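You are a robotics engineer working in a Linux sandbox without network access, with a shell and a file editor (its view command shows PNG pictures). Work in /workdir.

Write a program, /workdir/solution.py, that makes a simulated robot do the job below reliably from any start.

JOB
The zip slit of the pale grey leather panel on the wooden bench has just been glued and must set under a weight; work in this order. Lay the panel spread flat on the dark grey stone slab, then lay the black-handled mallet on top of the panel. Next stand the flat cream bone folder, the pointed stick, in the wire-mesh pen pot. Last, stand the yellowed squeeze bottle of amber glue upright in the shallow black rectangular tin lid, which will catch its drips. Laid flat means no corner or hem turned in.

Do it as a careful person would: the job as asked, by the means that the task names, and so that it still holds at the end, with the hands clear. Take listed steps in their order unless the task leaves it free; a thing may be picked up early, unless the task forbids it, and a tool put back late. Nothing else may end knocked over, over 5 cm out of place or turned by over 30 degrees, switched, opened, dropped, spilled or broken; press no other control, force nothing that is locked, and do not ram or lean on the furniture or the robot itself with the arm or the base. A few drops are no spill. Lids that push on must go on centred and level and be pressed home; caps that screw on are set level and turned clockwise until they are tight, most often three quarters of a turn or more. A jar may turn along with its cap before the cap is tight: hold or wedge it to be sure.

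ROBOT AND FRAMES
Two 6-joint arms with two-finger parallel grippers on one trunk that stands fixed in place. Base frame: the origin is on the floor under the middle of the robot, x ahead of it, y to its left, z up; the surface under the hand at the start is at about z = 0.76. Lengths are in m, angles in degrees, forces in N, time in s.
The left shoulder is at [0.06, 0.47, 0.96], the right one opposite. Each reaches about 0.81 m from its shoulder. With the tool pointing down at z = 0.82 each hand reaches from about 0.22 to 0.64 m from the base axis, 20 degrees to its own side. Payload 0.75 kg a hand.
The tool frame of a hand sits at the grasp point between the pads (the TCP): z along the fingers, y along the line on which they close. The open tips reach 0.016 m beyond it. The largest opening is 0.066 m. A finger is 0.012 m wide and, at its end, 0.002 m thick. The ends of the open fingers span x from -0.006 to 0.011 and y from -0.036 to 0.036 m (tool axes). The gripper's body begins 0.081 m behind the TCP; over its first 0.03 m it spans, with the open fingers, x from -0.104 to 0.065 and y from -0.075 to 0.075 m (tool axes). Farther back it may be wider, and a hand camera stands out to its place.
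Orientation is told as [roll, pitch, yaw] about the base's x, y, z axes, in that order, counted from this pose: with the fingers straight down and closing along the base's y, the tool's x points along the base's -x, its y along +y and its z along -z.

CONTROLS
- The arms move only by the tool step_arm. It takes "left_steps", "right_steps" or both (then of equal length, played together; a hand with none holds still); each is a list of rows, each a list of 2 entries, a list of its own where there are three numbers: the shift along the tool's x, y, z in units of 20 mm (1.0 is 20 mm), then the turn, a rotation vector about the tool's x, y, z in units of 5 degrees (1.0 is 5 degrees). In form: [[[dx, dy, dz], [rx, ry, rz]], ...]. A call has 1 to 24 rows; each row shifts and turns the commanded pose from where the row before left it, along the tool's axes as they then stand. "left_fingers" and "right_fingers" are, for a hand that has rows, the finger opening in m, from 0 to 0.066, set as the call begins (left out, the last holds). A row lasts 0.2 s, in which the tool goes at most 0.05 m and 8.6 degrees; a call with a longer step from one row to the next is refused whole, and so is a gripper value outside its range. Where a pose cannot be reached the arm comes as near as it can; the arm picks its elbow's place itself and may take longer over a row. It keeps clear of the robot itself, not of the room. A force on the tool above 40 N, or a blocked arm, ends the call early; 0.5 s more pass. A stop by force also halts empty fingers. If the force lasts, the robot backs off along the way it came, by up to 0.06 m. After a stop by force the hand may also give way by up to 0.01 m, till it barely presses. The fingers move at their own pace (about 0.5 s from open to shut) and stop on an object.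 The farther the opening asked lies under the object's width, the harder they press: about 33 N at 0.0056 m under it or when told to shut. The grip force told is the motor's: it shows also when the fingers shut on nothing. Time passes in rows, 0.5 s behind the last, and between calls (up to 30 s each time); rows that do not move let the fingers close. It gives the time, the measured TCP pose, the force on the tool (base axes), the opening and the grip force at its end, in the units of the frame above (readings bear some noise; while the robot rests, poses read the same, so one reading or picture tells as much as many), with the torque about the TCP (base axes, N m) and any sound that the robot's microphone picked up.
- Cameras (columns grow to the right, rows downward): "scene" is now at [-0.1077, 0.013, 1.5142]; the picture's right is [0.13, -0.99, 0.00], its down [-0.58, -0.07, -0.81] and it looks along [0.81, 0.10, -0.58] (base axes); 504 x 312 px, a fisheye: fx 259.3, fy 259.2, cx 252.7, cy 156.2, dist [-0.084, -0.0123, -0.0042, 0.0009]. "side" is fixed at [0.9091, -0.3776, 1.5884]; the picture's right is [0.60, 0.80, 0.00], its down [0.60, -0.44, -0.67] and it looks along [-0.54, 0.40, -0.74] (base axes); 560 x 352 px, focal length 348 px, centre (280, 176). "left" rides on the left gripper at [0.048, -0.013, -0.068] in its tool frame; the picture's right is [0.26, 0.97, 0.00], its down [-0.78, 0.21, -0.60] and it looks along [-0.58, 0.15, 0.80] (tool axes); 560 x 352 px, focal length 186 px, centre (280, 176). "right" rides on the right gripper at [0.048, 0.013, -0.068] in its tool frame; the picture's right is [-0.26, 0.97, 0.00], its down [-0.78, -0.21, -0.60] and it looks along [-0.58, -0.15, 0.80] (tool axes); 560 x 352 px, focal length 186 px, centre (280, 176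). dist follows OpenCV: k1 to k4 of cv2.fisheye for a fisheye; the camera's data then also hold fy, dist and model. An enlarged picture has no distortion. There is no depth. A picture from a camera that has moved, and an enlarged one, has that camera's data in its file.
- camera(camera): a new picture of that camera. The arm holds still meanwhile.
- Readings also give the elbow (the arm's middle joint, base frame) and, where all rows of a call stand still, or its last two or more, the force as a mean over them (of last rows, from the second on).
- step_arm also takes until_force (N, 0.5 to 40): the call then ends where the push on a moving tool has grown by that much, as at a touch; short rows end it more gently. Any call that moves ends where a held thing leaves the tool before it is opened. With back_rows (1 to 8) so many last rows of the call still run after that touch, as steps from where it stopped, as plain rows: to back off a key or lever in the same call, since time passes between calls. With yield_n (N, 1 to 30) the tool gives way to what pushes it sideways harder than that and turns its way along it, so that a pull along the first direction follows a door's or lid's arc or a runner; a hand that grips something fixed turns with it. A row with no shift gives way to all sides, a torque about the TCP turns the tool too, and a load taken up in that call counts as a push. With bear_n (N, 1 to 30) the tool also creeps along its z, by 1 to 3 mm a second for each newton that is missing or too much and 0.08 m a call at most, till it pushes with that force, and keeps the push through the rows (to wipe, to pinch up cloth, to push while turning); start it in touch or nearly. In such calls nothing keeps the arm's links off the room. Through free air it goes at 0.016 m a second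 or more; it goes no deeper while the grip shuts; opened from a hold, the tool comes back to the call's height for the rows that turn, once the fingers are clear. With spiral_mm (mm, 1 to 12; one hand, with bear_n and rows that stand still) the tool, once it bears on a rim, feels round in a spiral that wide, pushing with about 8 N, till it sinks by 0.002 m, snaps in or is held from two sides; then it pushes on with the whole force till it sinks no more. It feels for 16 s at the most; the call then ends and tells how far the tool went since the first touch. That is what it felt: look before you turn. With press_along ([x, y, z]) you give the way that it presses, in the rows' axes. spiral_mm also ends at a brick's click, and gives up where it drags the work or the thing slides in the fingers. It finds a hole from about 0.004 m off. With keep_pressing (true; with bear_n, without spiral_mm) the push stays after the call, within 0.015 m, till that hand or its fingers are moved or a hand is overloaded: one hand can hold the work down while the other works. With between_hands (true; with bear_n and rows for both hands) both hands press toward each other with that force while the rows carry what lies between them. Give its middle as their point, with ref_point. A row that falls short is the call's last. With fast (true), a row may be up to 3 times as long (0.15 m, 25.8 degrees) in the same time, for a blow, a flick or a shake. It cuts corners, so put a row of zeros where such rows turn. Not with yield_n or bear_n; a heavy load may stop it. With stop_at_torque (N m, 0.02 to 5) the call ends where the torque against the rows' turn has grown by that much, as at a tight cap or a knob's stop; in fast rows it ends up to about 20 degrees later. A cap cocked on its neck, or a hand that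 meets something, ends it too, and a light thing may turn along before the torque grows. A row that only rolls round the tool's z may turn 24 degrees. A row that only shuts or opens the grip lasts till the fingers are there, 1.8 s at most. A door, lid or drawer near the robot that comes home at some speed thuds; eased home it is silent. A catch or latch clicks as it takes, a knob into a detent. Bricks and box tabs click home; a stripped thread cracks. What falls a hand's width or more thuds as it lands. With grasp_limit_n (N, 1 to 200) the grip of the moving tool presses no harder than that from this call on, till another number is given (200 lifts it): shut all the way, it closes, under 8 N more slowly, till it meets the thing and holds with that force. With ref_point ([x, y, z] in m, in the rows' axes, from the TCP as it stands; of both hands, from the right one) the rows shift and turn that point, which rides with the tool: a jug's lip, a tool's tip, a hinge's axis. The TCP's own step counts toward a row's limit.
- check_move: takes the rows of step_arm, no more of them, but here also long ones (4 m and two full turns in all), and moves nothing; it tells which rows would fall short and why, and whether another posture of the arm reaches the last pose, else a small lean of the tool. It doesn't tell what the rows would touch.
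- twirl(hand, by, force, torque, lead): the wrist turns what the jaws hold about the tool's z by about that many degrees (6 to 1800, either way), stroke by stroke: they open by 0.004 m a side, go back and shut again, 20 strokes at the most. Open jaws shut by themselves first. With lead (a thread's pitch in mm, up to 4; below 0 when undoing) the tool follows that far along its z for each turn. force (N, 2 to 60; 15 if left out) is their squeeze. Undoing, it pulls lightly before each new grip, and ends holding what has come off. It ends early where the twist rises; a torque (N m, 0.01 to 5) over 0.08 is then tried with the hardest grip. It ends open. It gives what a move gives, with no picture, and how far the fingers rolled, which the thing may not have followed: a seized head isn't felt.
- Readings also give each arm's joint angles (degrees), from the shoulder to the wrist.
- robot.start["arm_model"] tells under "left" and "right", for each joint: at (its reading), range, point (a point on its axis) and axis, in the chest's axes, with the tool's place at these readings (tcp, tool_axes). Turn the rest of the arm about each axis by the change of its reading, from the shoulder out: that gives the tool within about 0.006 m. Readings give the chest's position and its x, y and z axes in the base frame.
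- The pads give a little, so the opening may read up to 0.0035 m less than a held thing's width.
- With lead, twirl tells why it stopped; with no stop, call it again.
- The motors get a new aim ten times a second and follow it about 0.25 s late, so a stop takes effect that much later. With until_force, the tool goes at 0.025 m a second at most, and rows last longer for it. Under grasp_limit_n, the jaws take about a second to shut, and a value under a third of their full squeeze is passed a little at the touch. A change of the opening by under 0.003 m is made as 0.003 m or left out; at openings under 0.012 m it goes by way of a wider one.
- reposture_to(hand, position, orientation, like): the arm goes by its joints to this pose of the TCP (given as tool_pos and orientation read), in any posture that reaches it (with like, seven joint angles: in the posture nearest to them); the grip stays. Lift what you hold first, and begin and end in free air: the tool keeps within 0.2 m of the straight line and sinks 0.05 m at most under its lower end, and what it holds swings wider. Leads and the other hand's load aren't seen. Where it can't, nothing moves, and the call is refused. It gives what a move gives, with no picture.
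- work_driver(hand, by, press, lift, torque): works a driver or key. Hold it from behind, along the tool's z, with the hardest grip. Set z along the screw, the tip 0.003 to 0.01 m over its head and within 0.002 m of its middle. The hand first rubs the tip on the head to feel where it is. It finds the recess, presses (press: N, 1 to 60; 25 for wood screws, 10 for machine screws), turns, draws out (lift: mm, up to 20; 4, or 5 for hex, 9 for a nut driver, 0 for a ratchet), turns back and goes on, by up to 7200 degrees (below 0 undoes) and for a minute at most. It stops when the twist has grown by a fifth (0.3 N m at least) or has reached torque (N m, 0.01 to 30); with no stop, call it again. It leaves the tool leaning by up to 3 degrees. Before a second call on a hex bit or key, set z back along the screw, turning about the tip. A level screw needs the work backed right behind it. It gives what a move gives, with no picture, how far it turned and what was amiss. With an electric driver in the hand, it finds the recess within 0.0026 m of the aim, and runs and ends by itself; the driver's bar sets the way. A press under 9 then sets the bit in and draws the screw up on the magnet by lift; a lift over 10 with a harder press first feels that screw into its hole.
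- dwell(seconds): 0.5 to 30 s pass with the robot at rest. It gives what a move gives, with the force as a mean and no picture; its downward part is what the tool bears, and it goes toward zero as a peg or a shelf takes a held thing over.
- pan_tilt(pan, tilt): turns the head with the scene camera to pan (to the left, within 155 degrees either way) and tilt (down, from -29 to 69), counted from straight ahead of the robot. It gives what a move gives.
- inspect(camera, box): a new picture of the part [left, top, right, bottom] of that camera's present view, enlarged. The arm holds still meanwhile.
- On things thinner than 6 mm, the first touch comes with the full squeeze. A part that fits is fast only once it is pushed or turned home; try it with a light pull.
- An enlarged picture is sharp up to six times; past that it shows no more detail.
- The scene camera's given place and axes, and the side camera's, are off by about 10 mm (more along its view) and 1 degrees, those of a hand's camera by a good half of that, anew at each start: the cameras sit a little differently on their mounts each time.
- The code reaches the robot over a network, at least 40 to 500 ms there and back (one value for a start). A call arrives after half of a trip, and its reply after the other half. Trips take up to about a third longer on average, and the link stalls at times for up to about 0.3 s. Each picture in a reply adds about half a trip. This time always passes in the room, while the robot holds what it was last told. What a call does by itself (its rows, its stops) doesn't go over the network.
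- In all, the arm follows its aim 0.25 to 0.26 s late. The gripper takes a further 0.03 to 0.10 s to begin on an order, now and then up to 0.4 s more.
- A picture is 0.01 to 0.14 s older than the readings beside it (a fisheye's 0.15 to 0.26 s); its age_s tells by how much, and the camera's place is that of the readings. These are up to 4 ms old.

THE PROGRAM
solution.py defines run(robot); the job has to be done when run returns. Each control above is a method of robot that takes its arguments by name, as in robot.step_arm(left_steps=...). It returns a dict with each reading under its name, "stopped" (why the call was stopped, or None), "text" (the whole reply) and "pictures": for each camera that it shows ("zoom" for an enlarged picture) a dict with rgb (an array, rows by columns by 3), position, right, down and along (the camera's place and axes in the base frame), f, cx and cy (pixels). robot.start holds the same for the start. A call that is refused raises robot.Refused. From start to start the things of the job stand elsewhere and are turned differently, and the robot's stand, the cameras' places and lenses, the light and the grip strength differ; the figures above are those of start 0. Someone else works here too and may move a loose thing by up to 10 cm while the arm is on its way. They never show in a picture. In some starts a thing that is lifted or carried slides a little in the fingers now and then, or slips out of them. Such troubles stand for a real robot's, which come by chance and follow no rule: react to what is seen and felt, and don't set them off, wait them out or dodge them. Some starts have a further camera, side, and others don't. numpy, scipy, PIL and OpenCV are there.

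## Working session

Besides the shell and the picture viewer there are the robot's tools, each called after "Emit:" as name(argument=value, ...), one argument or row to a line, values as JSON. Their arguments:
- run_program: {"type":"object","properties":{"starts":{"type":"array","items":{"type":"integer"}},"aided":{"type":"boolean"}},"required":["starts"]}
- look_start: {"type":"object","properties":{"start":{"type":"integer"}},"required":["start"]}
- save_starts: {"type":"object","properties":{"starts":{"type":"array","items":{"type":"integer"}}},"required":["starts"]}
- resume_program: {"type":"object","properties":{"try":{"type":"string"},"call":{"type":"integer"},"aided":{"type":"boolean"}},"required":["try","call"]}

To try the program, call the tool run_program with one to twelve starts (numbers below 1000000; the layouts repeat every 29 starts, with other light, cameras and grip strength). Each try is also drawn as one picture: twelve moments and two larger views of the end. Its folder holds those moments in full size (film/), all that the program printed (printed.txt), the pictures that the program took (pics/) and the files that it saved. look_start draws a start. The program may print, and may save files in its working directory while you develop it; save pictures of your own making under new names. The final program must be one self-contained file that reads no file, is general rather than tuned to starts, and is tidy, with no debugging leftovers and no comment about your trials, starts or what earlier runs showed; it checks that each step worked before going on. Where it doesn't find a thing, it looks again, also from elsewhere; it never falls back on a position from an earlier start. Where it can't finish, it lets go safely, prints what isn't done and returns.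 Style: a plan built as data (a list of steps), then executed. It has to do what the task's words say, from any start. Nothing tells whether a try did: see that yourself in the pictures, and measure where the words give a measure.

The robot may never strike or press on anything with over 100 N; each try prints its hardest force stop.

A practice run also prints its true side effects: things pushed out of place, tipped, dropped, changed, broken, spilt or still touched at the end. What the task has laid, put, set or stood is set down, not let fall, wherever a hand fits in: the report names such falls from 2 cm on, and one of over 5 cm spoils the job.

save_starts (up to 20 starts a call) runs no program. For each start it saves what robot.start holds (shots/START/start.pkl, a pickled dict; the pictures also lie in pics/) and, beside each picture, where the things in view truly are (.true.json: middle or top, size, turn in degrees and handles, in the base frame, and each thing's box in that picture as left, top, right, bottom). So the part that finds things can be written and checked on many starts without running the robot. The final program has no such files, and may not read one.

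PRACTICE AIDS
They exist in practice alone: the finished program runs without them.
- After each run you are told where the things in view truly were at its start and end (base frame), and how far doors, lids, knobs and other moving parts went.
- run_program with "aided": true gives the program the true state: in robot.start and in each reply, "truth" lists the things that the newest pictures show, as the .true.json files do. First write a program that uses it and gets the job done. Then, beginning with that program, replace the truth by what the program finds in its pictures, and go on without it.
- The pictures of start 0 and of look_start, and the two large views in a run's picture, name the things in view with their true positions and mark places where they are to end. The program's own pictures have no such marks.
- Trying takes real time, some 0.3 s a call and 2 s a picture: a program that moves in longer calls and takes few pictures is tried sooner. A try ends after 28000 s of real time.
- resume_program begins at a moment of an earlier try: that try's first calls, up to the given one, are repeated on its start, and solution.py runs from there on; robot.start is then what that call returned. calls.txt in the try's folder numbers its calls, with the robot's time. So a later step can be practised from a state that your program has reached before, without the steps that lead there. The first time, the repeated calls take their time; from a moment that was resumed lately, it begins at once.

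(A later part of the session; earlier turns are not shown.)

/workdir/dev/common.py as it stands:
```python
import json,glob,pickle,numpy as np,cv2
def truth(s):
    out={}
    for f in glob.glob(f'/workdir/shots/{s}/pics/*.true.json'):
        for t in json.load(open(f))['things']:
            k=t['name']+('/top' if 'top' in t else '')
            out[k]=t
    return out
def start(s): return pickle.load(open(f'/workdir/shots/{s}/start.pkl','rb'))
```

View /workdir/dev/m_a.png

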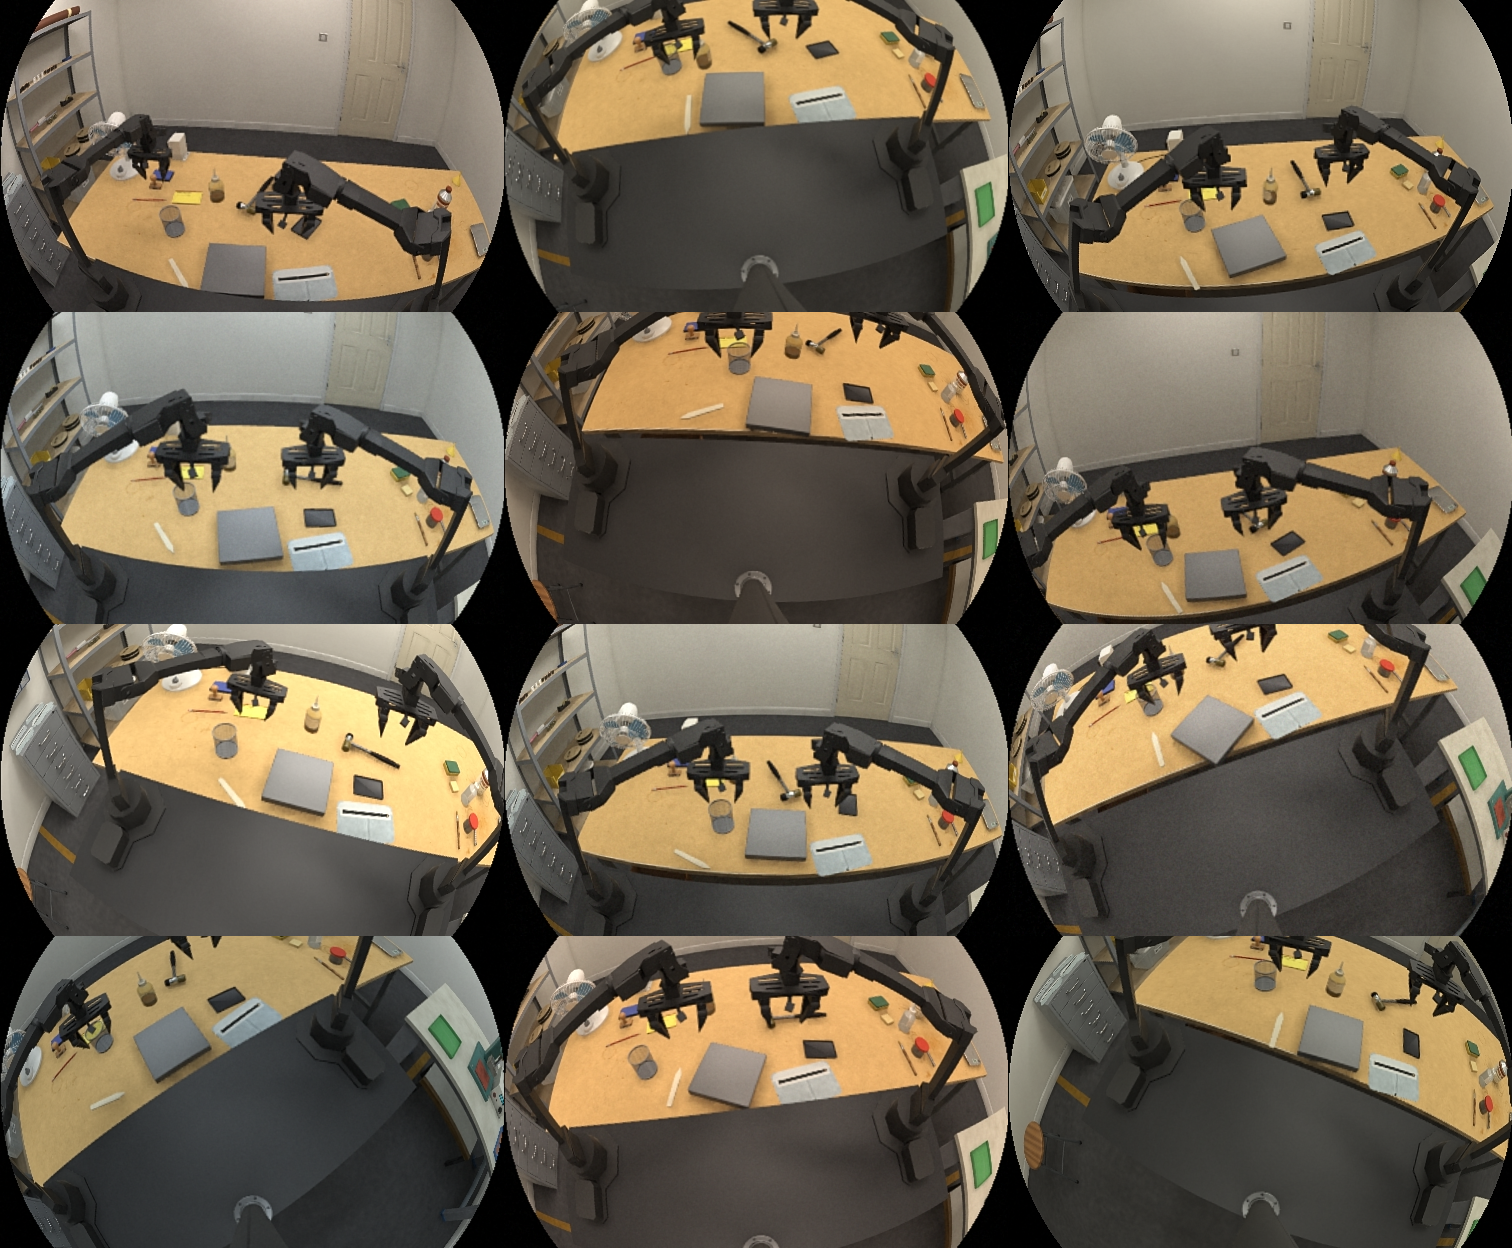

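View /workdir/dev/m_b.png

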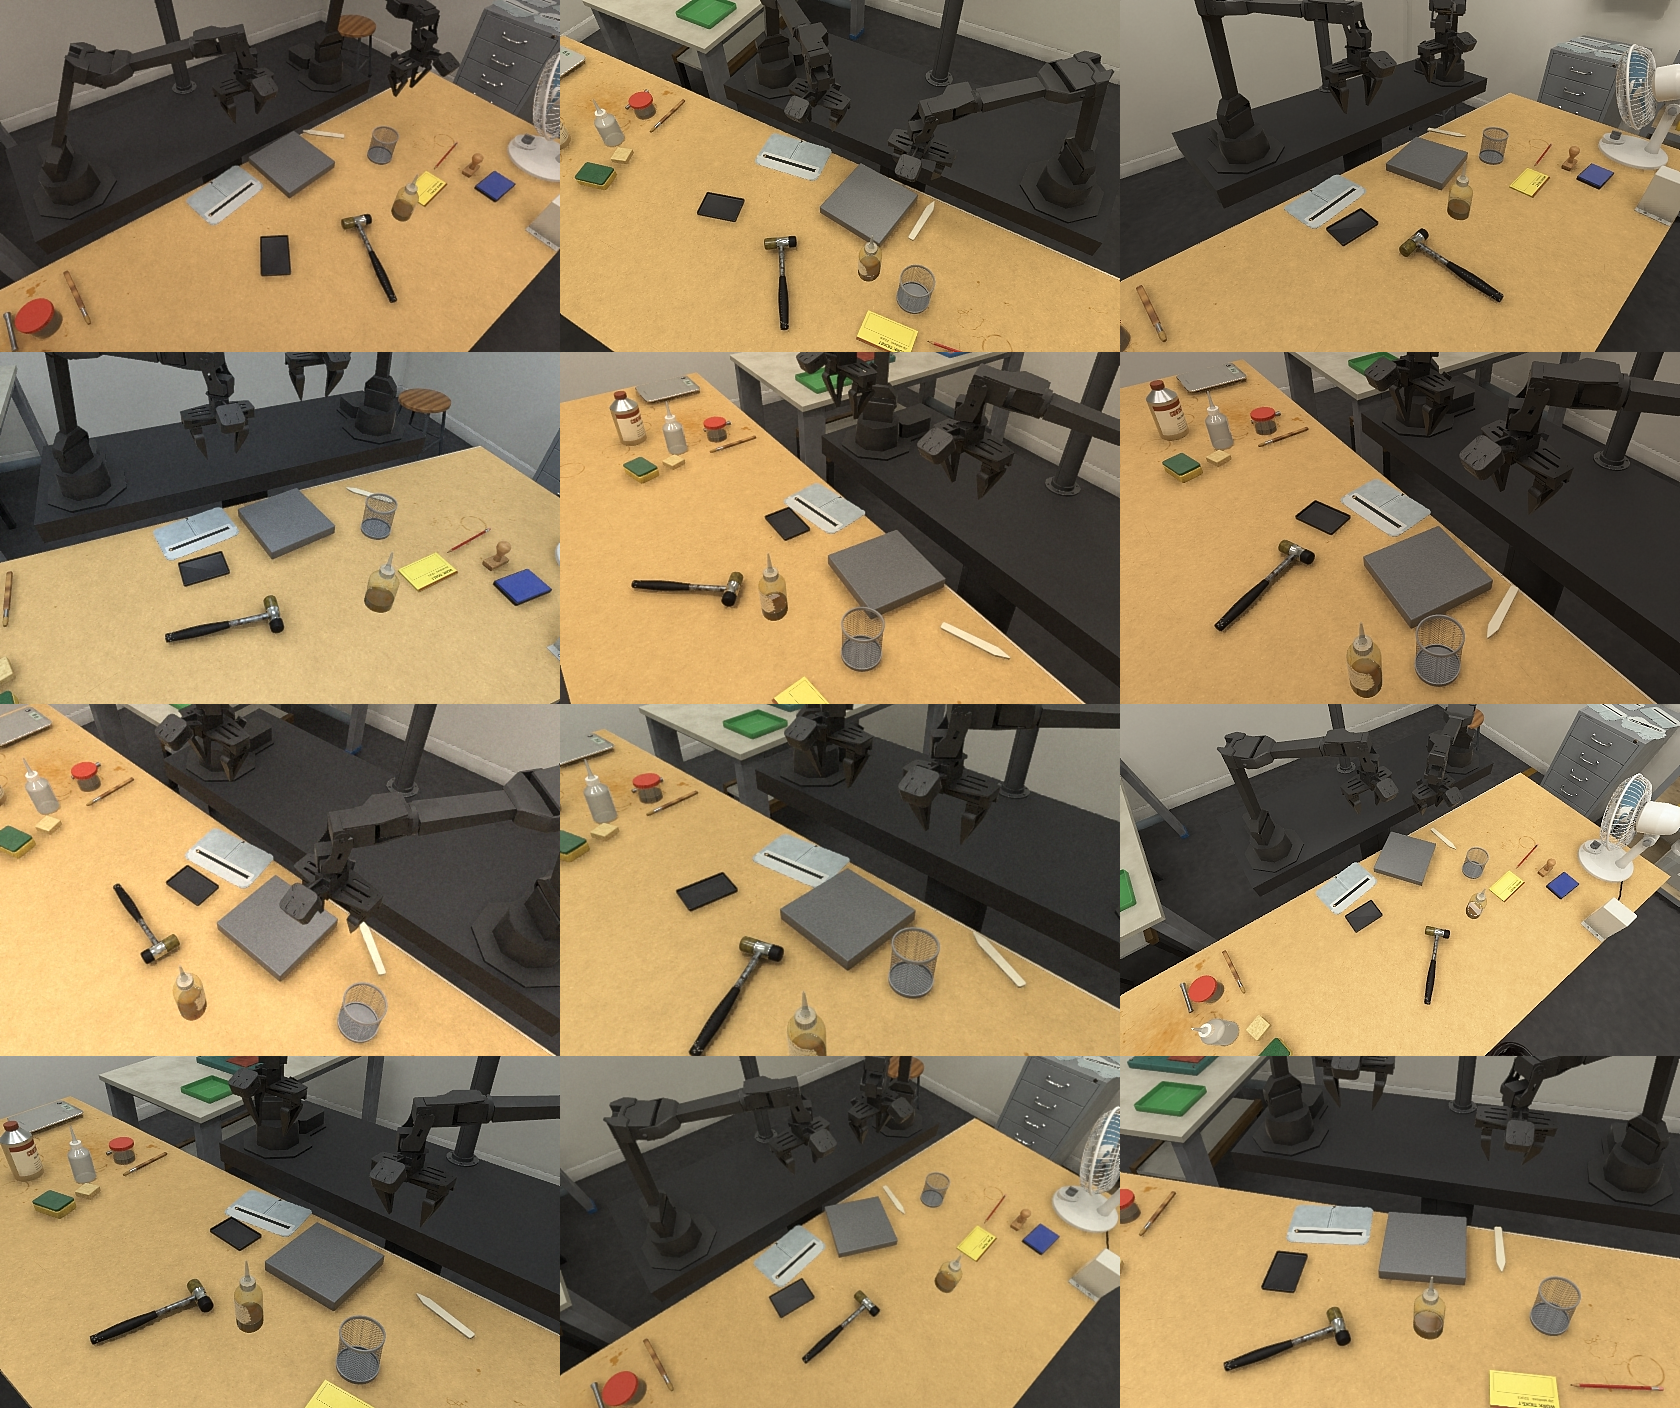

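```bash
cd /workdir; cat > dev/exp1.py <<'E'
import numpy as np, pickle, time, os
from scipy.spatial.transform import Rotation as Rot
R0=np.diag([-1.,1,-1])
def pose(r,h): return np.array(r[h+'_tool_pos']), Rot.from_euler('xyz',r[h+'_orientation'],degrees=True).as_matrix()@R0
def rows(p,R,p2,R2,step=0.04,ang=7):
    rv=Rot.from_matrix(R.T@R2).as_rotvec(); n=int(max(1,np.ceil(np.linalg.norm(p2-p)/step),np.ceil(np.degrees(np.linalg.norm(rv))/ang)))
    out=[];Rc=R
    for i in range(n):
        out.append([list(Rc.T@(p2-p)/n/0.02),list(np.degrees(rv)/n/5)]); Rc=Rc@Rot.from_rotvec(rv/n).as_matrix()
    return out
def show(r,h): print(r['time'],r[h+'_tool_pos'],r[h+'_orientation'],r[h+'_ft_force'],r[h+'_gripper_width'],r['stopped'])
Z=[[0,0,0],[0,0,0]]
def run(robot):
    print(os.getcwd(), os.listdir('.'))
    r=robot.start; pics={}
    for h,s in (('left',1),('right',-1)):
        p,R=pose(r,h)
        r=robot.step_arm(**{h+'_steps':rows(p,R,np.array([0.28,0.47*s,1.05]),R0)})
        show(r,h)
    print(r['text']); print(r.keys(), r['pictures'].keys())
    r=robot.pan_tilt(pan=0,tilt=50); print(r['text'],r['pictures'].keys())
    r=robot.camera(camera='scene'); print(r['text'],r.keys()); pics['scene']=r['pictures']['scene']
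    for i,b in enumerate([[84,60,420,250],[100,70,268,175],[236,70,404,175],[100,140,268,245],[236,140,404,245],[260,170,344,222]]):
        r=robot.inspect(camera='scene',box=b); pics['z%d'%i]=r['pictures']['zoom']
        print(r['text'],{k:(v if k!='rgb' else v.shape) for k,v in r['pictures']['zoom'].items()})
    h='right'
    for i in range(3):
        r=robot.step_arm(right_steps=[Z]); show(r,h)
    for i in range(4):
        r=robot.step_arm(right_steps=[[[0,0,0.1],[0,0,0]]]); show(r,h)
    for i in range(4):
        r=robot.step_arm(right_steps=[[[0,0,-0.1],[0,0,0]]]); show(r,h)
    for i in range(4):
        r=robot.step_arm(right_steps=[[[0,0.1,0],[0,0,0]]]); show(r,h)
    T={t['name']:t for t in robot.start['truth'] if 'centre' in t}
    c=np.array(T['bag panel in work']['centre'])
    for z in (0.95,0.88,0.83):
        p,R=pose(r,h); r=robot.step_arm(right_steps=rows(p,R,np.array([c[0],c[1],z]),R0)); print('to',c[:2],z); show(r,h)
        pics['h%.2f'%z]=robot.camera(camera='right')['pictures']['right']
    pics['hz']=robot.inspect(camera='right',box=[140,0,420,176])['pictures']['zoom']
    q=robot.check_move(right_steps=[[[-30,0,0],[0,0,0]]]); print(q)
    r=robot.step_arm(right_steps=[Z]*4,right_fingers=0.0); show(r,h); print(r['text'])
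    pics['closed']=robot.camera(camera='right')['pictures']['right']
    pickle.dump(pics,open('p.pkl','wb'))
E
cp dev/exp1.py solution.py
```

```text
(no output)
```

Emit:
run_program(
  starts=[3],
  aided=true,
)

```text
start 3: the program ran to its end; ended at 26 s after 35 calls; force stops 0; side effects: none; picture: runs/003_start3/film.png
truly, at the start (base frame, m): bag panel in work middle [0.28, -0.217, 0.761], its own corners [[0.191, -0.134, 0.761], [0.222, -0.323, 0.762], [0.353, -0.302, 0.761], [0.322, -0.113, 0.761]], 100% lying open; granite slab top [0.335, 0.023, 0.789], turned 99.0 degrees; two-faced mallet middle [0.598, -0.227, 0.772], turned -8.0 degrees; blunt bone folder middle [0.306, 0.312, 0.763], turned -140.0 degrees; pen pot top [0.448, 0.248, 0.764], turned 139.0 degrees; used glue bottle middle [0.666, 0.118, 0.819], turned -122.0 degrees; ink pad lid top [0.415, -0.23, 0.764], turned -90.0 degrees; lift-off lid of the ink pad middle [0.415, -0.23, 0.765], turned -90.0 degrees; granite slab middle [0.335, 0.023, 0.775], turned 99.0 degrees; pen pot middle [0.448, 0.248, 0.809], turned 139.0 degrees; nozzle cap of the used glue bottle middle [0.666, 0.118, 0.898], turned -122.0 degrees
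truly, at the end (base frame, m): bag panel in work middle [0.28, -0.217, 0.761], its own corners [[0.191, -0.134, 0.761], [0.222, -0.323, 0.762], [0.353, -0.302, 0.761], [0.322, -0.113, 0.761]], 100% lying open; granite slab top [0.335, 0.023, 0.789], turned 99.0 degrees; two-faced mallet middle [0.598, -0.227, 0.772], turned -8.0 degrees; blunt bone folder middle [0.306, 0.312, 0.763], turned -140.0 degrees; used glue bottle middle [0.666, 0.118, 0.819], turned -122.0 degrees; ink pad lid top [0.415, -0.23, 0.764], turned -90.0 degrees; lift-off lid of the ink pad middle [0.415, -0.23, 0.765], turned -90.0 degrees; granite slab middle [0.335, 0.023, 0.775], turned 99.0 degrees; pen pot middle [0.448, 0.248, 0.809], turned 139.0 degrees; pencil middle [0.58, 0.46, 0.764], turned -80.0 degrees
se from here)', 'truth': [{'name': 'bag panel in work', 'centre': [0.28, -0.217, 0.761], 'corners': [[0.351, -0.306, 0.761], [0.319, -0.11, 0.761], [0.193, -0.131, 0.762], [0.225, -0.326, 0.762]], 'top_z': 0.763, 'own_corners': [[0.191, -0.134, 0.761], [0.222, -0.323, 0.762], [0.353, -0.302, 0.761], [0.322, -0.113, 0.761]], 'lies_open': 1.0}, {'name': 'granite slab', 'top': [0.335, 0.023, 0.789], 'size': [0.18, 0.18], 'yaw': 99.0}, {'name': 'two-faced mallet', 'centre': [0.598, -0.227, 0.772], 'size': [0.085, 0.25, 0.032], 'yaw': -8.0, 'tilt': 2, 'foot_top_z': [0.753, 0.792]}, {'name': 'blunt bone folder', 'centre': [0.306, 0.312, 0.763], 'size': [0.149, 0.022, 0.007], 'yaw': -140.0, 'tilt': 0, 'foot_top_z': [0.76, 0.767]}, {'name': 'used glue bottle', 'centre': [0.666, 0.118, 0.819], 'size': [0.065, 0.056, 0.118], 'yaw': -122.0, 'tilt': 0, 'foot_top_z': [0.76, 0.878]}, {'name': 'ink pad lid', 'top': [0.415, -0.23, 0.764], 'size': [0.11, 0.072], 'yaw': -90.0}, {'name': 'lift-off lid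 of the ink pad', 'centre': [0.415, -0.23, 0.765], 'size': [0.116, 0.078, 0.01], 'yaw': -90.0, 'tilt': 0, 'foot_top_z': [0.76, 0.77]}, {'name': 'granite slab', 'centre': [0.335, 0.023, 0.775], 'size': [0.2, 0.2, 0.03], 'yaw': 99.0, 'tilt': 0, 'foot_top_z': [0.76, 0.79]}, {'name': 'pen pot', 'centre': [0.448, 0.248, 0.809], 'size': [0.08, 0.08, 0.098], 'yaw': 139.0, 'tilt': 0, 'foot_top_z': [0.76, 0.858]}, {'name': 'pencil', 'centre': [0.58, 0.46, 0.764], 'size': [0.172, 0.008, 0.008], 'yaw': -80.0, 'tilt': 0, 'foot_top_z': [0.76, 0.768]}], 'pictures': {}}
26.2 [0.2793, -0.2154, 0.8261] [0.0, 0.5, 0.0] [-2.0, -1.7, 3.5] 0.0 None
time: 26.2
left_tool_pos: [0.2788, 0.4712, 1.0469]
left_orientation: [-1.0, 0.5, 0.2]
left_ft_force: [3.9, 0.2, 0.7]
left_mean force: [3.77, -0.52, 0.55]
left_ft_torque: [0.01, 0.09, 0.01]
left_gripper_width: 0.066
left_grip_force: 0.0
left_joint angles: [-1.2, -26.2, 0.0, 117.9, 1.0, 88.9, -1.1]
left_elbow: [-0.0189, 0.4679, 1.2549]
right_tool_pos: [0.2793, -0.2154, 0.8261]
right_orientation: [0.0, 0.5, 0.0]
right_ft_force: [-2.0, -1.7, 3.5]
right_mean force: [-0.95, -0.38, 4.41]
right_ft_torque: [0.19, -0.08, -0.05]
right_gripper_width: 0.0
right_grip_force: 24.6
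right_joint angles: [49.0, 13.1, 0.0, 122.1, 0.6, 45.1, 48.6]
right_elbow: [0.1432, -0.375, 1.2391]
right joints allow a turn about the tool's z of: [120.0, -220.0]
chest position: [0.0, 0.0001, 0.9599]
chest axes: [[1.0, 0.0, 0.0], [0.0, 1.0, 0.0], [0.0, 0.0, 1.0]]
head pan, tilt: [0.0, 49.9]
```

```bash
cd /workdir; ls runs/003_start3 runs/003_start3/pics; cat runs/003_start3/calls.txt | cut -c1-150 | head -14; cut -c1-700 runs/003_start3/printed.txt | grep -v '^left_\|^chest' | head -70
```

```text
runs/003_start3:
calls.txt
film
film.png
p.pkl
pics
printed.txt
solution.py

runs/003_start3/pics:
000_left.json
000_left.png
000_right.json
000_right.png
000_scene.json
000_scene.png
000_side.json
000_side.png
005_scene.json
005_scene.png
006_zoom.json
006_zoom.png
007_zoom.json
007_zoom.png
008_zoom.json
008_zoom.png
009_zoom.json
009_zoom.png
010_zoom.json
010_zoom.png
011_zoom.json
011_zoom.png
030_right.json
030_right.png
033_right.json
033_right.png
035_right.json
035_right.png
036_zoom.json
036_zoom.png
039_right.json
039_right.png
1 2.4 s step_arm
2 4.8 s step_arm
3 6.0 s pan_tilt
4 6.1 s camera
5 6.3 s inspect
6 6.5 s inspect
7 6.7 s inspect
8 6.8 s inspect
9 7.0 s inspect
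10 7.2 s inspect
11 8.1 s step_arm
12 8.9 s step_arm
13 9.7 s step_arm
14 10.5 s step_arm
/workdir/runs/003_start3 ['.link', 'solution.py', 'printed.txt', 'pics']
2.4 [0.2801, 0.4696, 1.0484] [-0.8, 0.5, -0.2] [10.0, 0.4, 7.7] 0.066 None
4.8 [0.2829, -0.4706, 1.0472] [0.8, 0.4, 0.1] [10.7, 0.3, 3.1] 0.066 None
time: 4.8
right_tool_pos: [0.2829, -0.4706, 1.0472]
right_orientation: [0.8, 0.4, 0.1]
right_ft_force: [10.7, 0.3, 3.1]
right_ft_torque: [0.02, -0.39, -0.02]
right_gripper_width: 0.066
right_grip_force: 0.0
right_joint angles: [-0.9, -25.5, 0.0, 117.3, 0.8, 88.6, -1.1]
right_elbow: [-0.0148, -0.469, 1.2561]
right joints allow a turn about the tool's z of: [170.0, -170.0]
head pan, tilt: [1.5, 44.4]
dict_keys(['stopped', 'text', 'time', 'left_tool_pos', 'left_orientation', 'left_ft_force', 'left_ft_torque', 'left_gripper_width', 'left_grip_force', 'left_joint angles', 'left_elbow', 'right_tool_pos', 'right_orientation', 'right_ft_force', 'right_ft_torque', 'right_gripper_width', 'right_grip_force', 'right_joint angles', 'right_elbow', "right joints allow a turn about the tool's z of", 'chest position', 'chest axes', 'head pan, tilt', 'truth', 'pictures']) dict_keys([])
time: 6.0
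right_tool_pos: [0.2813, -0.4728, 1.0468]
right_orientation: [0.8, 0.2, -0.1]
right_ft_force: [10.8, 0.0, 6.2]
right_ft_torque: [-0.04, 0.41, 0.04]
right_gripper_width: 0.066
right_grip_force: 0.1
right_joint angles: [-1.5, -25.9, 0.0, 117.7, 0.8, 88.5, -1.5]
right_elbow: [-0.018, -0.4681, 1.256]
head pan, tilt: [0.0, 49.9] dict_keys([])
taken dict_keys(['stopped', 'text', 'taken', 'truth', 'pictures'])
1.10 times; it has an f, cx and cy of its own {'position': array([-0.1202,  0.    ,  1.4907]), 'right': array([ 2.e-04, -1.e+00,  0.e+00]), 'down': array([-7.652e-01, -2.000e-04, -6.438e-01]), 'along': array([ 6.438e-01,  2.000e-04, -7.652e-01]), 'f': 285.8, 'cx': 253.6, 'cy': 254.0, 'age_s': 0.194, 'rgb': (504, 504, 3)}
2.40 times; it has an f, cx and cy of its own {'position': array([-0.1202,  0.    ,  1.4907]), 'right': array([ 2.e-04, -1.e+00,  0.e+00]), 'down': array([-7.652e-01, -2.000e-04, -6.438e-01]), 'along': array([ 6.438e-01,  2.000e-04, -7.652e-01]), 'f': 623.2, 'cx': 465.0, 'cy': 356.4, 'age_s': 0.217, 'rgb': (504, 504, 3)}
2.42 times; it has an f, cx and cy of its own {'position': array([-0.1202,  0.    ,  1.4907]), 'right': array([ 2.e-04, -1.e+00,  0.e+00]), 'down': array([-7.652e-01, -2.000e-04, -6.438e-01]), 'along': array([ 6.438e-01,  2.000e-04, -7.652e-01]), 'f': 626.7, 'cx': 42.1, 'cy': 356.4, 'age_s': 0.196, 'rgb': (504, 504, 3)}
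2.39 times; it has an f, cx and cy of its own {'position': array([-0.1202,  0.    ,  1.4907]), 'right': array([ 2.e-04, -1.e+00,  0.e+00]), 'down': array([-7.652e-01, -2.000e-04, -6.438e-01]), 'along': array([ 6.438e-01,  2.000e-04, -7.652e-01]), 'f': 620.5, 'cx': 465.2, 'cy': 139.5, 'age_s': 0.186, 'rgb': (504, 504, 3)}
2.40 times; it has an f, cx and cy of its own {'position': array([-0.1202,  0.    ,  1.4907]), 'right': array([ 2.e-04, -1.e+00,  0.e+00]), 'down': array([-7.652e-01, -2.000e-04, -6.438e-01]), 'along': array([ 6.438e-01,  2.000e-04, -7.652e-01]), 'f': 623.6, 'cx': 42.2, 'cy': 139.3, 'age_s': 0.199, 'rgb': (504, 504, 3)}
5.47 times; it has an f, cx and cy of its own {'position': array([-0.1202,  0.    ,  1.4907]), 'right': array([ 2.e-04, -1.e+00,  0.e+00]), 'down': array([-7.652e-01, -2.000e-04, -6.438e-01]), 'along': array([ 6.438e-01,  2.000e-04, -7.652e-01]), 'f': 1419.3, 'cx': -40.3, 'cy': 17.5, 'age_s': 0.212, 'rgb': (504, 504, 3)}
8.1 [0.281, -0.4728, 1.0465] [0.9, 0.2, -0.1] [10.5, 0.0, 5.3] 0.066 None
8.9 [0.2809, -0.4728, 1.0465] [0.9, 0.2, -0.1] [9.8, -0.2, 4.7] 0.066 None
9.7 [0.2808, -0.4728, 1.0464] [0.9, 0.3, -0.1] [9.0, -0.2, 4.2] 0.066 None
10.5 [0.2812, -0.4728, 1.0458] [0.8, 0.1, -0.1] [9.8, -1.4, 7.0] 0.066 None
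11.3 [0.281, -0.4725, 1.044] [0.9, 0.1, 0.0] [10.3, -3.2, 6.5] 0.066 None
12.2 [0.2806, -0.4716, 1.0424] [0.8, 0.2, 0.0] [10.6, -1.9, 6.3] 0.066 None
13.0 [0.2804, -0.4713, 1.0403] [0.8, 0.2, 0.0] [10.2, -2.4, 6.8] 0.066 None
13.8 [0.2803, -0.471, 1.0402] [0.8, 0.2, 0.0] [5.1, -1.1, -2.1] 0.066 None
14.6 [0.2793, -0.4709, 1.0404] [0.9, 0.4, 0.0] [0.8, 1.6, -9.5] 0.066 None
15.4 [0.2795, -0.4707, 1.0417] [0.9, 0.4, 0.0] [0.5, -1.5, -8.3] 0.066 None
16.2 [0.2787, -0.4707, 1.0431] [0.9, 0.6, 0.0] [1.6, 0.7, -8.5] 0.066 None
17.1 [0.2789, -0.4689, 1.0439] [0.9, 0.5, 0.1] [2.2, -1.6, -6.9] 0.066 None
17.9 [0.279, -0.4672, 1.0439] [0.8, 0.5, 0.0] [1.3, -0.7, -8.4] 0.066 None
18.7 [0.279, -0.4656, 1.0444] [0.8, 0.4, 0.0] [0.6, -1.4, -8.5] 0.066 None
19.5 [0.2789, -0.4627, 1.0445] [0.8, 0.4, 0.0] [-0.3, -0.5, -8.3] 0.066 None
to [ 0.28  -0.217] 0.95
21.5 [0.2792, -0.223, 0.9558] [-0.2, -0.6, -0.2] [-7.0, -9.0, -1.4] 0.066 None
to [ 0.28  -0.217] 0.88
22.7 [0.2836, -0.2108, 0.8841] [0.1, -0.9, 0.3] [1.7, 1.2, 6.4] 0.066 None
to [ 0.28  -0.217] 0.83
23.9 [0.2798, -0.2143, 0.8285] [0.0, 0.2, -0.2] [0.9, 3.1, 6.4] 0.066 None
{'stopped': None, 'text': 'right hand would fall short: row 1 (row 1: joint 2 at its end (1 is at the shoulder); short by 0.276 m and 0.0 degrees; no clear posture reaches the last pose from here)', 'right hand would fall short': 'row 1 (row 1: joint 2 at its end (1 is at the shoulder); short by 0.276 m and 0.0 degrees; no clear posture reaches the last pose from here)', 'truth': [{'name': 'bag panel in work', 'centre': [0.28, -0.217, 0.761], 'corners': [[0.351, -0.306, 0.761], [0.319, -0.11, 0.761], [0.193, -0.131, 0.762], [0.225, -0.326, 0.762]], 'top_z': 0.763, 'own_corners': [[0.191, -0.134, 0.761], [0.222, -0.323, 0.762], [0.353, -0.302, 0.761], [0.322, -0.113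, 0.761]], 'lies_open': 1.0
26.2 [0.2793, -0.2154, 0.8261] [0.0, 0.5, 0.0] [-2.0, -1.7, 3.5] 0.0 None
time: 26.2
right_tool_pos: [0.2793, -0.2154, 0.8261]
right_orientation: [0.0, 0.5, 0.0]
right_ft_force: [-2.0, -1.7, 3.5]
right_mean force: [-0.95, -0.38, 4.41]
right_ft_torque: [0.19, -0.08, -0.05]
right_gripper_width: 0.0
right_grip_force: 24.6
right_joint angles: [49.0, 13.1, 0.0, 122.1, 0.6, 45.1, 48.6]
right_elbow: [0.1432, -0.375, 1.2391]
right joints allow a turn about the tool's z of: [120.0, -220.0]
head pan, tilt: [0.0, 49.9]
```

```bash
cd /workdir; cat >> dev/common.py <<'E'
def montage(ims,cols,out,w=None,labels=None):
    ims=[cv2.imread(i) if isinstance(i,str) else i for i in ims]
    if w: ims=[cv2.resize(i,(w,int(i.shape[0]*w/i.shape[1])),interpolation=cv2.INTER_AREA) for i in ims]
    H=max(i.shape[0] for i in ims);W=max(i.shape[1] for i in ims)
    n=(len(ims)+cols-1)//cols
    M=np.zeros((n*H,cols*W,3),np.uint8)
    for k,i in enumerate(ims):
        if i.ndim==2: i=cv2.cvtColor(i,cv2.COLOR_GRAY2BGR)
        M[k//cols*H:k//cols*H+i.shape[0],k%cols*W:k%cols*W+i.shape[1]]=i
        if labels: cv2.putText(M,str(labels[k]),(k%cols*W+3,k//cols*H+14),0,0.5,(0,255,0),1)
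    cv2.imwrite(out,M)
E
python3 - <<'E'
import sys; sys.path.insert(0,'dev')
from common import *
d='runs/003_start3/pics/'
montage([d+x+'.png' for x in ['006_zoom','007_zoom','011_zoom','030_right','033_right','035_right','036_zoom','039_right','005_scene']],3,'dev/v.png')
E
```

```text
(no output)
```

View /workdir/dev/v.png

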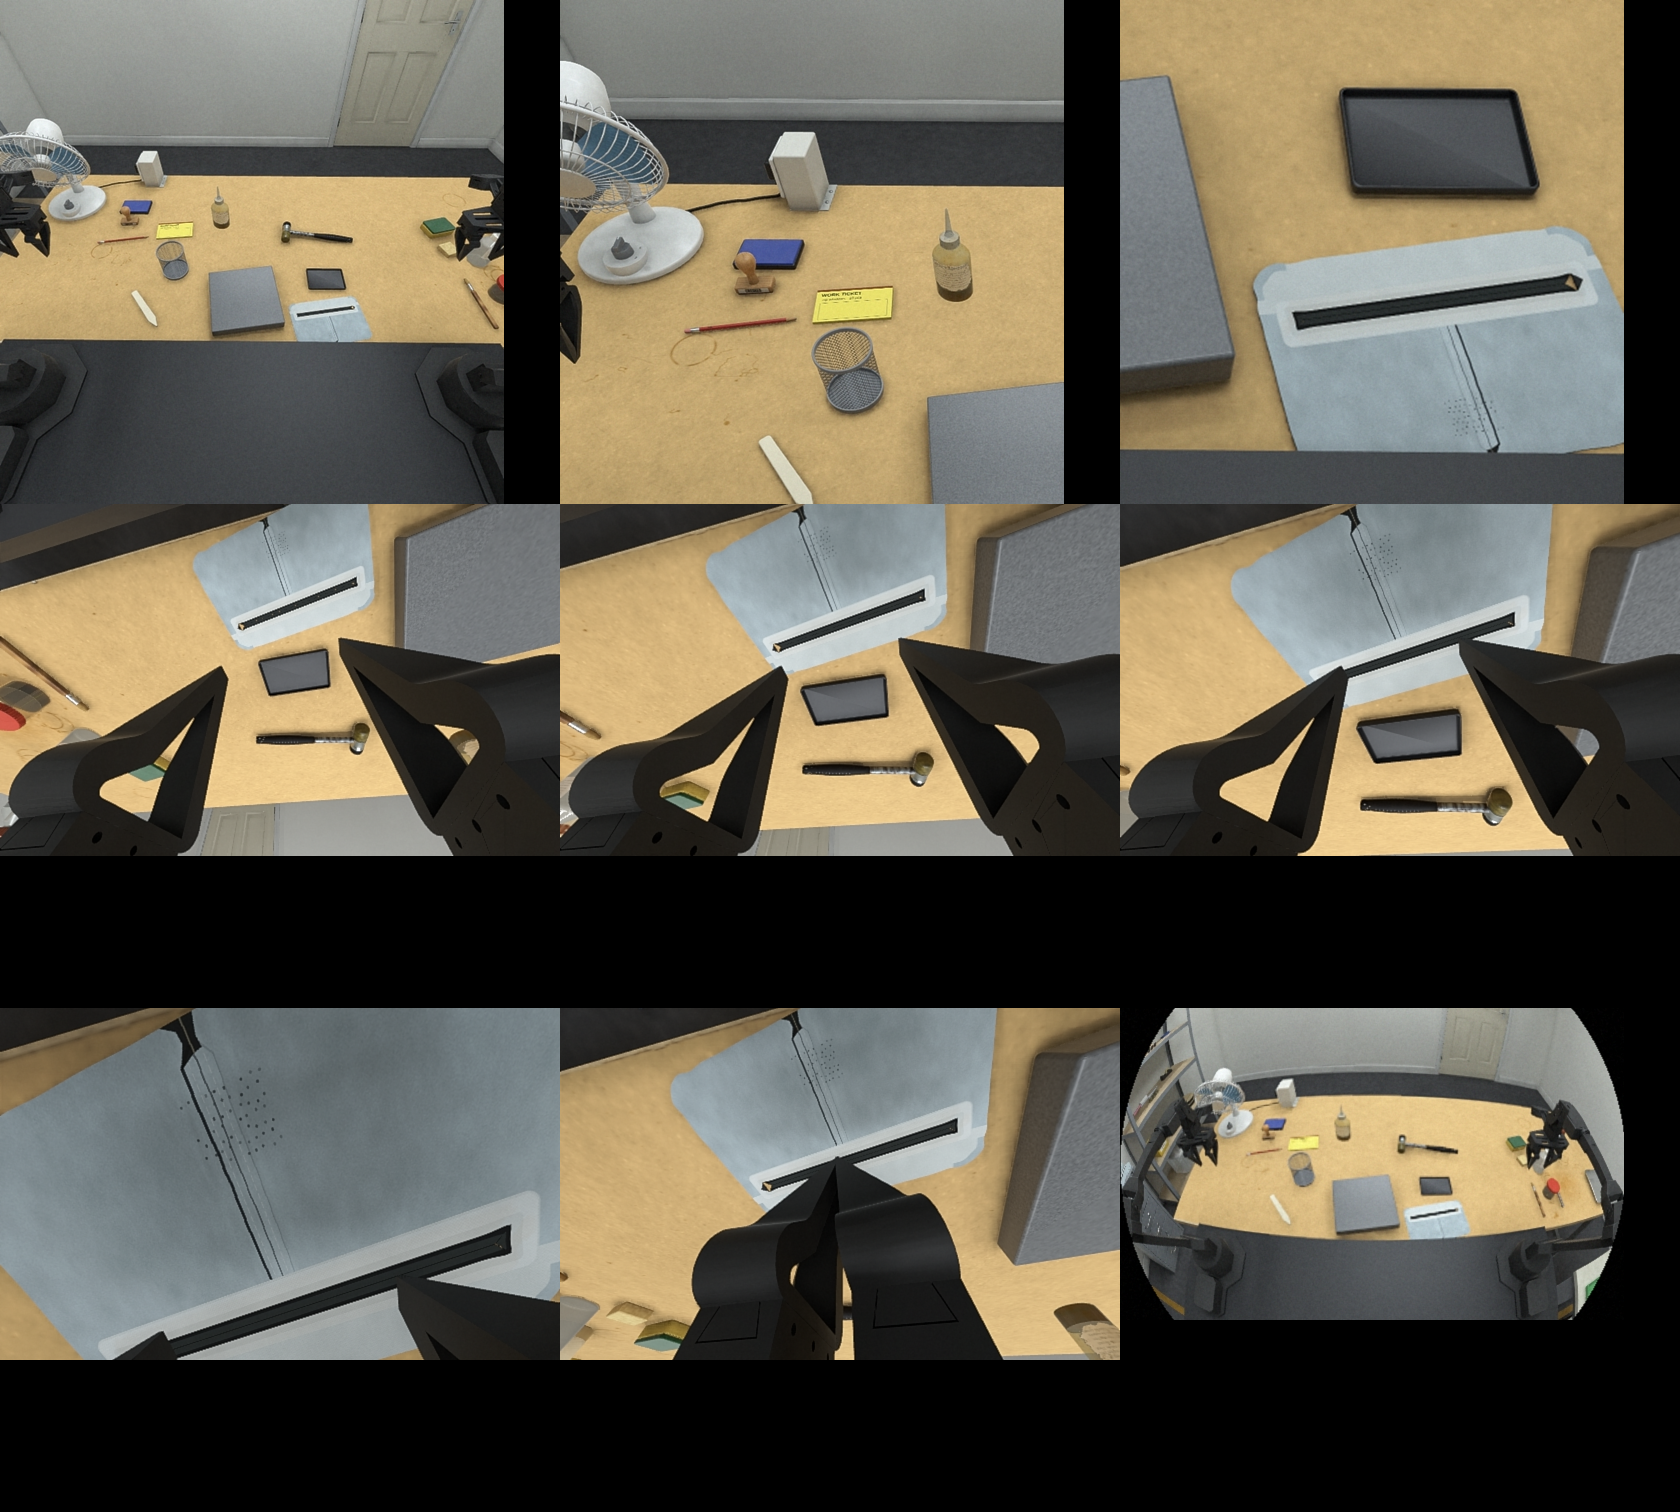

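```bash
cd /workdir; cat > dev/lib0.py <<'E'
import numpy as np, pickle, time, os, cv2
from scipy.spatial.transform import Rotation as Rot
R0=np.diag([-1.,1,-1])
Z=[[0,0,0],[0,0,0]]
def Rz(a): return Rot.from_euler('z',a,degrees=True).as_matrix()
def Ry(a): return Rot.from_euler('y',a,degrees=True).as_matrix()
def Rx(a): return Rot.from_euler('x',a,degrees=True).as_matrix()
def V(*a): return np.array(a,float)
class Arm:
    def __init__(s,robot,h): s.robot=robot; s.h=h; s.read(robot.start)
    def read(s,r):
        h=s.h
        if h+'_tool_pos' not in r: return
        s.r=r; s.p=np.array(r[h+'_tool_pos']); s.R=Rot.from_euler('xyz',r[h+'_orientation'],degrees=True).as_matrix()@R0
        s.f=np.array(r[h+'_ft_force']); s.w=r[h+'_gripper_width']; s.q=r[h+'_joint angles']
    def show(s,t=''):
        r=s.r;h=s.h; print(t,h,r['time'],r[h+'_tool_pos'],r[h+'_orientation'],'F',r[h+'_ft_force'],'w',r[h+'_gripper_width'],r[h+'_grip_force'],r['stopped'],{k:v for k,v in r.items() if 'sound' in k or 'heard' in k})
    def rows(s,rows,w=None,**kw):
        if w is not None: kw[s.h+'_fingers']=w
        r=s.robot.step_arm(**{s.h+'_steps':rows},**kw); s.read(r); return r
    def go(s,p2,R2=None,step=0.04,ang=7,w=None,**kw):
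        p,R=s.p,s.R; p2=np.array(p2,float)
        if R2 is None: R2=R
        rv=Rot.from_matrix(R.T@R2).as_rotvec(); n=int(max(1,np.ceil(np.linalg.norm(p2-p)/step),np.ceil(np.degrees(np.linalg.norm(rv))/ang)))
        out=[];Rc=R
        for i in range(n):
            out.append([list(Rc.T@(p2-p)/n/0.02),list(np.degrees(rv)/n/5)]); Rc=Rc@Rot.from_rotvec(rv/n).as_matrix()
        for i in range(0,n,24):
            r=s.rows(out[i:i+24],w,**kw)
            if r['stopped']: break
        return r
def proj(c,P):
    d=np.array(P)-c['position']; x,y,z=d@c['right'],d@c['down'],d@c['along']
    if 'dist' in c:
        r=np.hypot(x,y); t=np.arctan2(r,z); k=c['dist']; td=t*(1+k[0]*t**2+k[1]*t**4+k[2]*t**6+k[3]*t**8)
        return np.array([c['cx']+c['f']*td*x/r,c['cy']+c['fy']*td*y/r])
    return np.array([c['cx']+c['f']*x/z,c['cy']+c['f']*y/z])
N=[0]
def snap(robot,P,name,half=50,cam='side',c=None):
    c=c or robot.start['pictures'][cam]; u,v=proj(c,P); H,W=c['rgb'].shape[:2]
    u=np.clip(u,half,W-half); v=np.clip(v,half*.63,H-half*.63)
    r=robot.inspect(camera=cam,box=[int(u-half),int(v-half*.62),int(u+half),int(v+half*.62)])
    N[0]+=1; cv2.imwrite('s%02d_%s.png'%(N[0],name),r['pictures']['zoom']['rgb'][:,:,::-1]); return r
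def things(r): return {t['name']:t for t in r['truth'] if 'centre' in t}
E
cat > dev/exp2.py <<'E'
def run(robot):
    L,Rr=Arm(robot,'left'),Arm(robot,'right'); a=Rr
    L.go([0.28,0.47,1.05],R0)
    T=things(robot.start); P=T['bag panel in work']; S=T['granite slab']
    c=np.array(P['centre']); sc=np.array(S['centre'])
    R=Rz(10)@R0
    g=c+Rz(10)@V(-0.005,0,0)
    a.go([g[0],g[1],0.83],R,w=0.04); a.go([g[0],g[1],0.80],R); a.show('above')
    a.go([g[0],g[1],0.765],R,step=0.004,until_force=8); a.show('touch'); print(a.r['text'])
    snap(robot,c,'touch')
    a.rows([Z]*4,bear_n=5); a.show('bear')
    a.rows([Z]*6,w=0,bear_n=5); a.show('shut'); print(a.r['text'])
    r=snap(robot,c,'shut'); print(things(r).get('bag panel in work'))
    robot.camera(camera='right')
    for z in (0.81,0.85,0.90):
        a.go([g[0],g[1],z],R,step=0.01); a.show('lift')
        r=snap(robot,[g[0],g[1],z-0.03],'lift'); print(things(r).get('bag panel in work'))
    robot.camera(camera='right')
    yaw=(S['yaw']-10+45)%90-45+10
    R=Rz(yaw)@R0; g=sc+Rz(yaw)@V(-0.005,0,0)
    a.go([g[0],g[1],0.92],R,step=0.02); a.show('over')
    for z in (0.88,0.85,0.82,0.808):
        a.go([g[0],g[1],z],R,step=0.01); a.show('lower')
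        r=snap(robot,[g[0],g[1],z-0.03],'lower'); print(things(r).get('bag panel in work'))
    a.rows([Z]*4,w=0.05); a.show('open')
    a.go([g[0],g[1],0.92],R,step=0.02); a.show('up')
    r=snap(robot,sc,'end'); print(things(r).get('bag panel in work'))
E
cat dev/lib0.py dev/exp2.py > solution.py
```

```text
(no output)
```

Emit:
run_program(
  starts=[11],
  aided=true,
)

```text
start 11: the program ran to its end; ended at 32 s after 28 calls; force stops 0; side effects: none; picture: runs/004_start11/film.png
truly, at the start (base frame, m): bag panel in work middle [0.33, -0.267, 0.761], its own corners [[0.241, -0.184, 0.761], [0.272, -0.373, 0.762], [0.403, -0.352, 0.761], [0.372, -0.163, 0.761]], 100% lying open; granite slab top [0.36, -0.015, 0.789], turned -83.0 degrees; two-faced mallet middle [0.686, -0.239, 0.772], turned 35.0 degrees; blunt bone folder middle [0.316, 0.165, 0.763], turned 8.0 degrees; pen pot top [0.5, 0.283, 0.764], turned 132.0 degrees; used glue bottle middle [0.579, 0.033, 0.819], turned -105.0 degrees; ink pad lid top [0.5, -0.32, 0.764], turned 5.0 degrees; granite slab middle [0.36, -0.015, 0.775], turned -83.0 degrees; nozzle cap of the used glue bottle middle [0.579, 0.033, 0.898], turned -105.0 degrees; pen pot middle [0.5, 0.283, 0.809], turned 132.0 degrees; lift-off lid of the ink pad middle [0.5, -0.32, 0.765], turned 5.0 degrees
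truly, at the end (base frame, m): bag panel in work middle [0.337, -0.286, 0.761], its own corners [[0.244, -0.208, 0.761], [0.285, -0.395, 0.761], [0.414, -0.367, 0.761], [0.374, -0.18, 0.761]], 100% lying open; granite slab top [0.36, -0.014, 0.789], turned -83.0 degrees; two-faced mallet middle [0.686, -0.239, 0.772], turned 35.0 degrees; blunt bone folder middle [0.316, 0.165, 0.763], turned 8.0 degrees; pen pot top [0.5, 0.283, 0.764], turned 132.0 degrees; used glue bottle middle [0.579, 0.033, 0.819], turned -105.0 degrees; ink pad lid top [0.5, -0.32, 0.764], turned 5.0 degrees; granite slab middle [0.36, -0.014, 0.775], turned -83.0 degrees; nozzle cap of the used glue bottle middle [0.579, 0.033, 0.898], turned -105.0 degrees; pen pot middle [0.5, 0.283, 0.809], turned 132.0 degrees; lift-off lid of the ink pad middle [0.5, -0.32, 0.765], turned 5.0 degrees; pad of work tickets middle [0.68, 0.235, 0.763], turned -84.0 degrees
0.761], [0.37, -0.177, 0.761], [0.246, -0.204, 0.762], [0.288, -0.398, 0.762]], 'top_z': 0.762, 'own_corners': [[0.244, -0.208, 0.761], [0.285, -0.395, 0.761], [0.414, -0.367, 0.761], [0.374, -0.18, 0.761]], 'lies_open': 1.0}
over right 21.8 [0.3579, -0.0153, 0.9309] [0.2, -1.5, 7.4] F [-11.6, -18.3, -3.0] w 0.0 26.3 None {}
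lower right 23.6 [0.3547, -0.0131, 0.884] [0.4, -0.4, 6.8] F [2.8, 3.6, 4.2] w 0.0 25.9 None {}
{'name': 'bag panel in work', 'centre': [0.337, -0.286, 0.761], 'corners': [[0.412, -0.371, 0.761], [0.37, -0.177, 0.761], [0.246, -0.204, 0.762], [0.288, -0.398, 0.762]], 'top_z': 0.762, 'own_corners': [[0.244, -0.208, 0.761], [0.285, -0.395, 0.761], [0.414, -0.367, 0.761], [0.374, -0.18, 0.761]], 'lies_open': 1.0}
lower right 25.3 [0.3536, -0.015, 0.8521] [0.0, -0.1, 6.8] F [0.9, 2.7, 4.9] w 0.0 26.0 None {}
{'name': 'bag panel in work', 'centre': [0.337, -0.286, 0.761], 'corners': [[0.412, -0.371, 0.761], [0.37, -0.177, 0.761], [0.246, -0.204, 0.762], [0.288, -0.398, 0.762]], 'top_z': 0.762, 'own_corners': [[0.244, -0.208, 0.761], [0.285, -0.395, 0.761], [0.414, -0.367, 0.761], [0.374, -0.18, 0.761]], 'lies_open': 1.0}
lower right 27.0 [0.3543, -0.0137, 0.821] [0.2, -0.1, 7.2] F [1.7, 3.5, 4.1] w 0.0 25.4 None {}
{'name': 'bag panel in work', 'centre': [0.337, -0.286, 0.761], 'corners': [[0.412, -0.371, 0.761], [0.37, -0.177, 0.761], [0.246, -0.204, 0.762], [0.288, -0.398, 0.762]], 'top_z': 0.762, 'own_corners': [[0.244, -0.208, 0.761], [0.285, -0.395, 0.761], [0.414, -0.367, 0.761], [0.374, -0.18, 0.761]], 'lies_open': 1.0}
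lower right 28.2 [0.3546, -0.0158, 0.8071] [-0.3, 0.3, 7.2] F [1.6, 4.7, 8.9] w 0.0 25.9 None {}
{'name': 'bag panel in work', 'centre': [0.337, -0.286, 0.761], 'corners': [[0.412, -0.371, 0.761], [0.37, -0.177, 0.761], [0.246, -0.204, 0.762], [0.288, -0.398, 0.762]], 'top_z': 0.762, 'own_corners': [[0.244, -0.208, 0.761], [0.285, -0.395, 0.761], [0.414, -0.367, 0.761], [0.374, -0.18, 0.761]], 'lies_open': 1.0}
open right 30.2 [0.3599, -0.0204, 0.8083] [-0.4, 0.3, 7.0] F [-0.4, -5.3, 10.0] w 0.0493 0.1 None {}
up right 32.0 [0.3505, -0.0171, 0.8915] [-2.0, 1.7, 7.1] F [1.2, 0.1, -7.8] w 0.0499 0.1 None {}
{'name': 'bag panel in work', 'centre': [0.337, -0.286, 0.761], 'corners': [[0.412, -0.371, 0.761], [0.37, -0.177, 0.761], [0.246, -0.204, 0.762], [0.288, -0.398, 0.762]], 'top_z': 0.762, 'own_corners': [[0.244, -0.208, 0.761], [0.285, -0.395, 0.761], [0.414, -0.367, 0.761], [0.374, -0.18, 0.761]], 'lies_open': 1.0}
```

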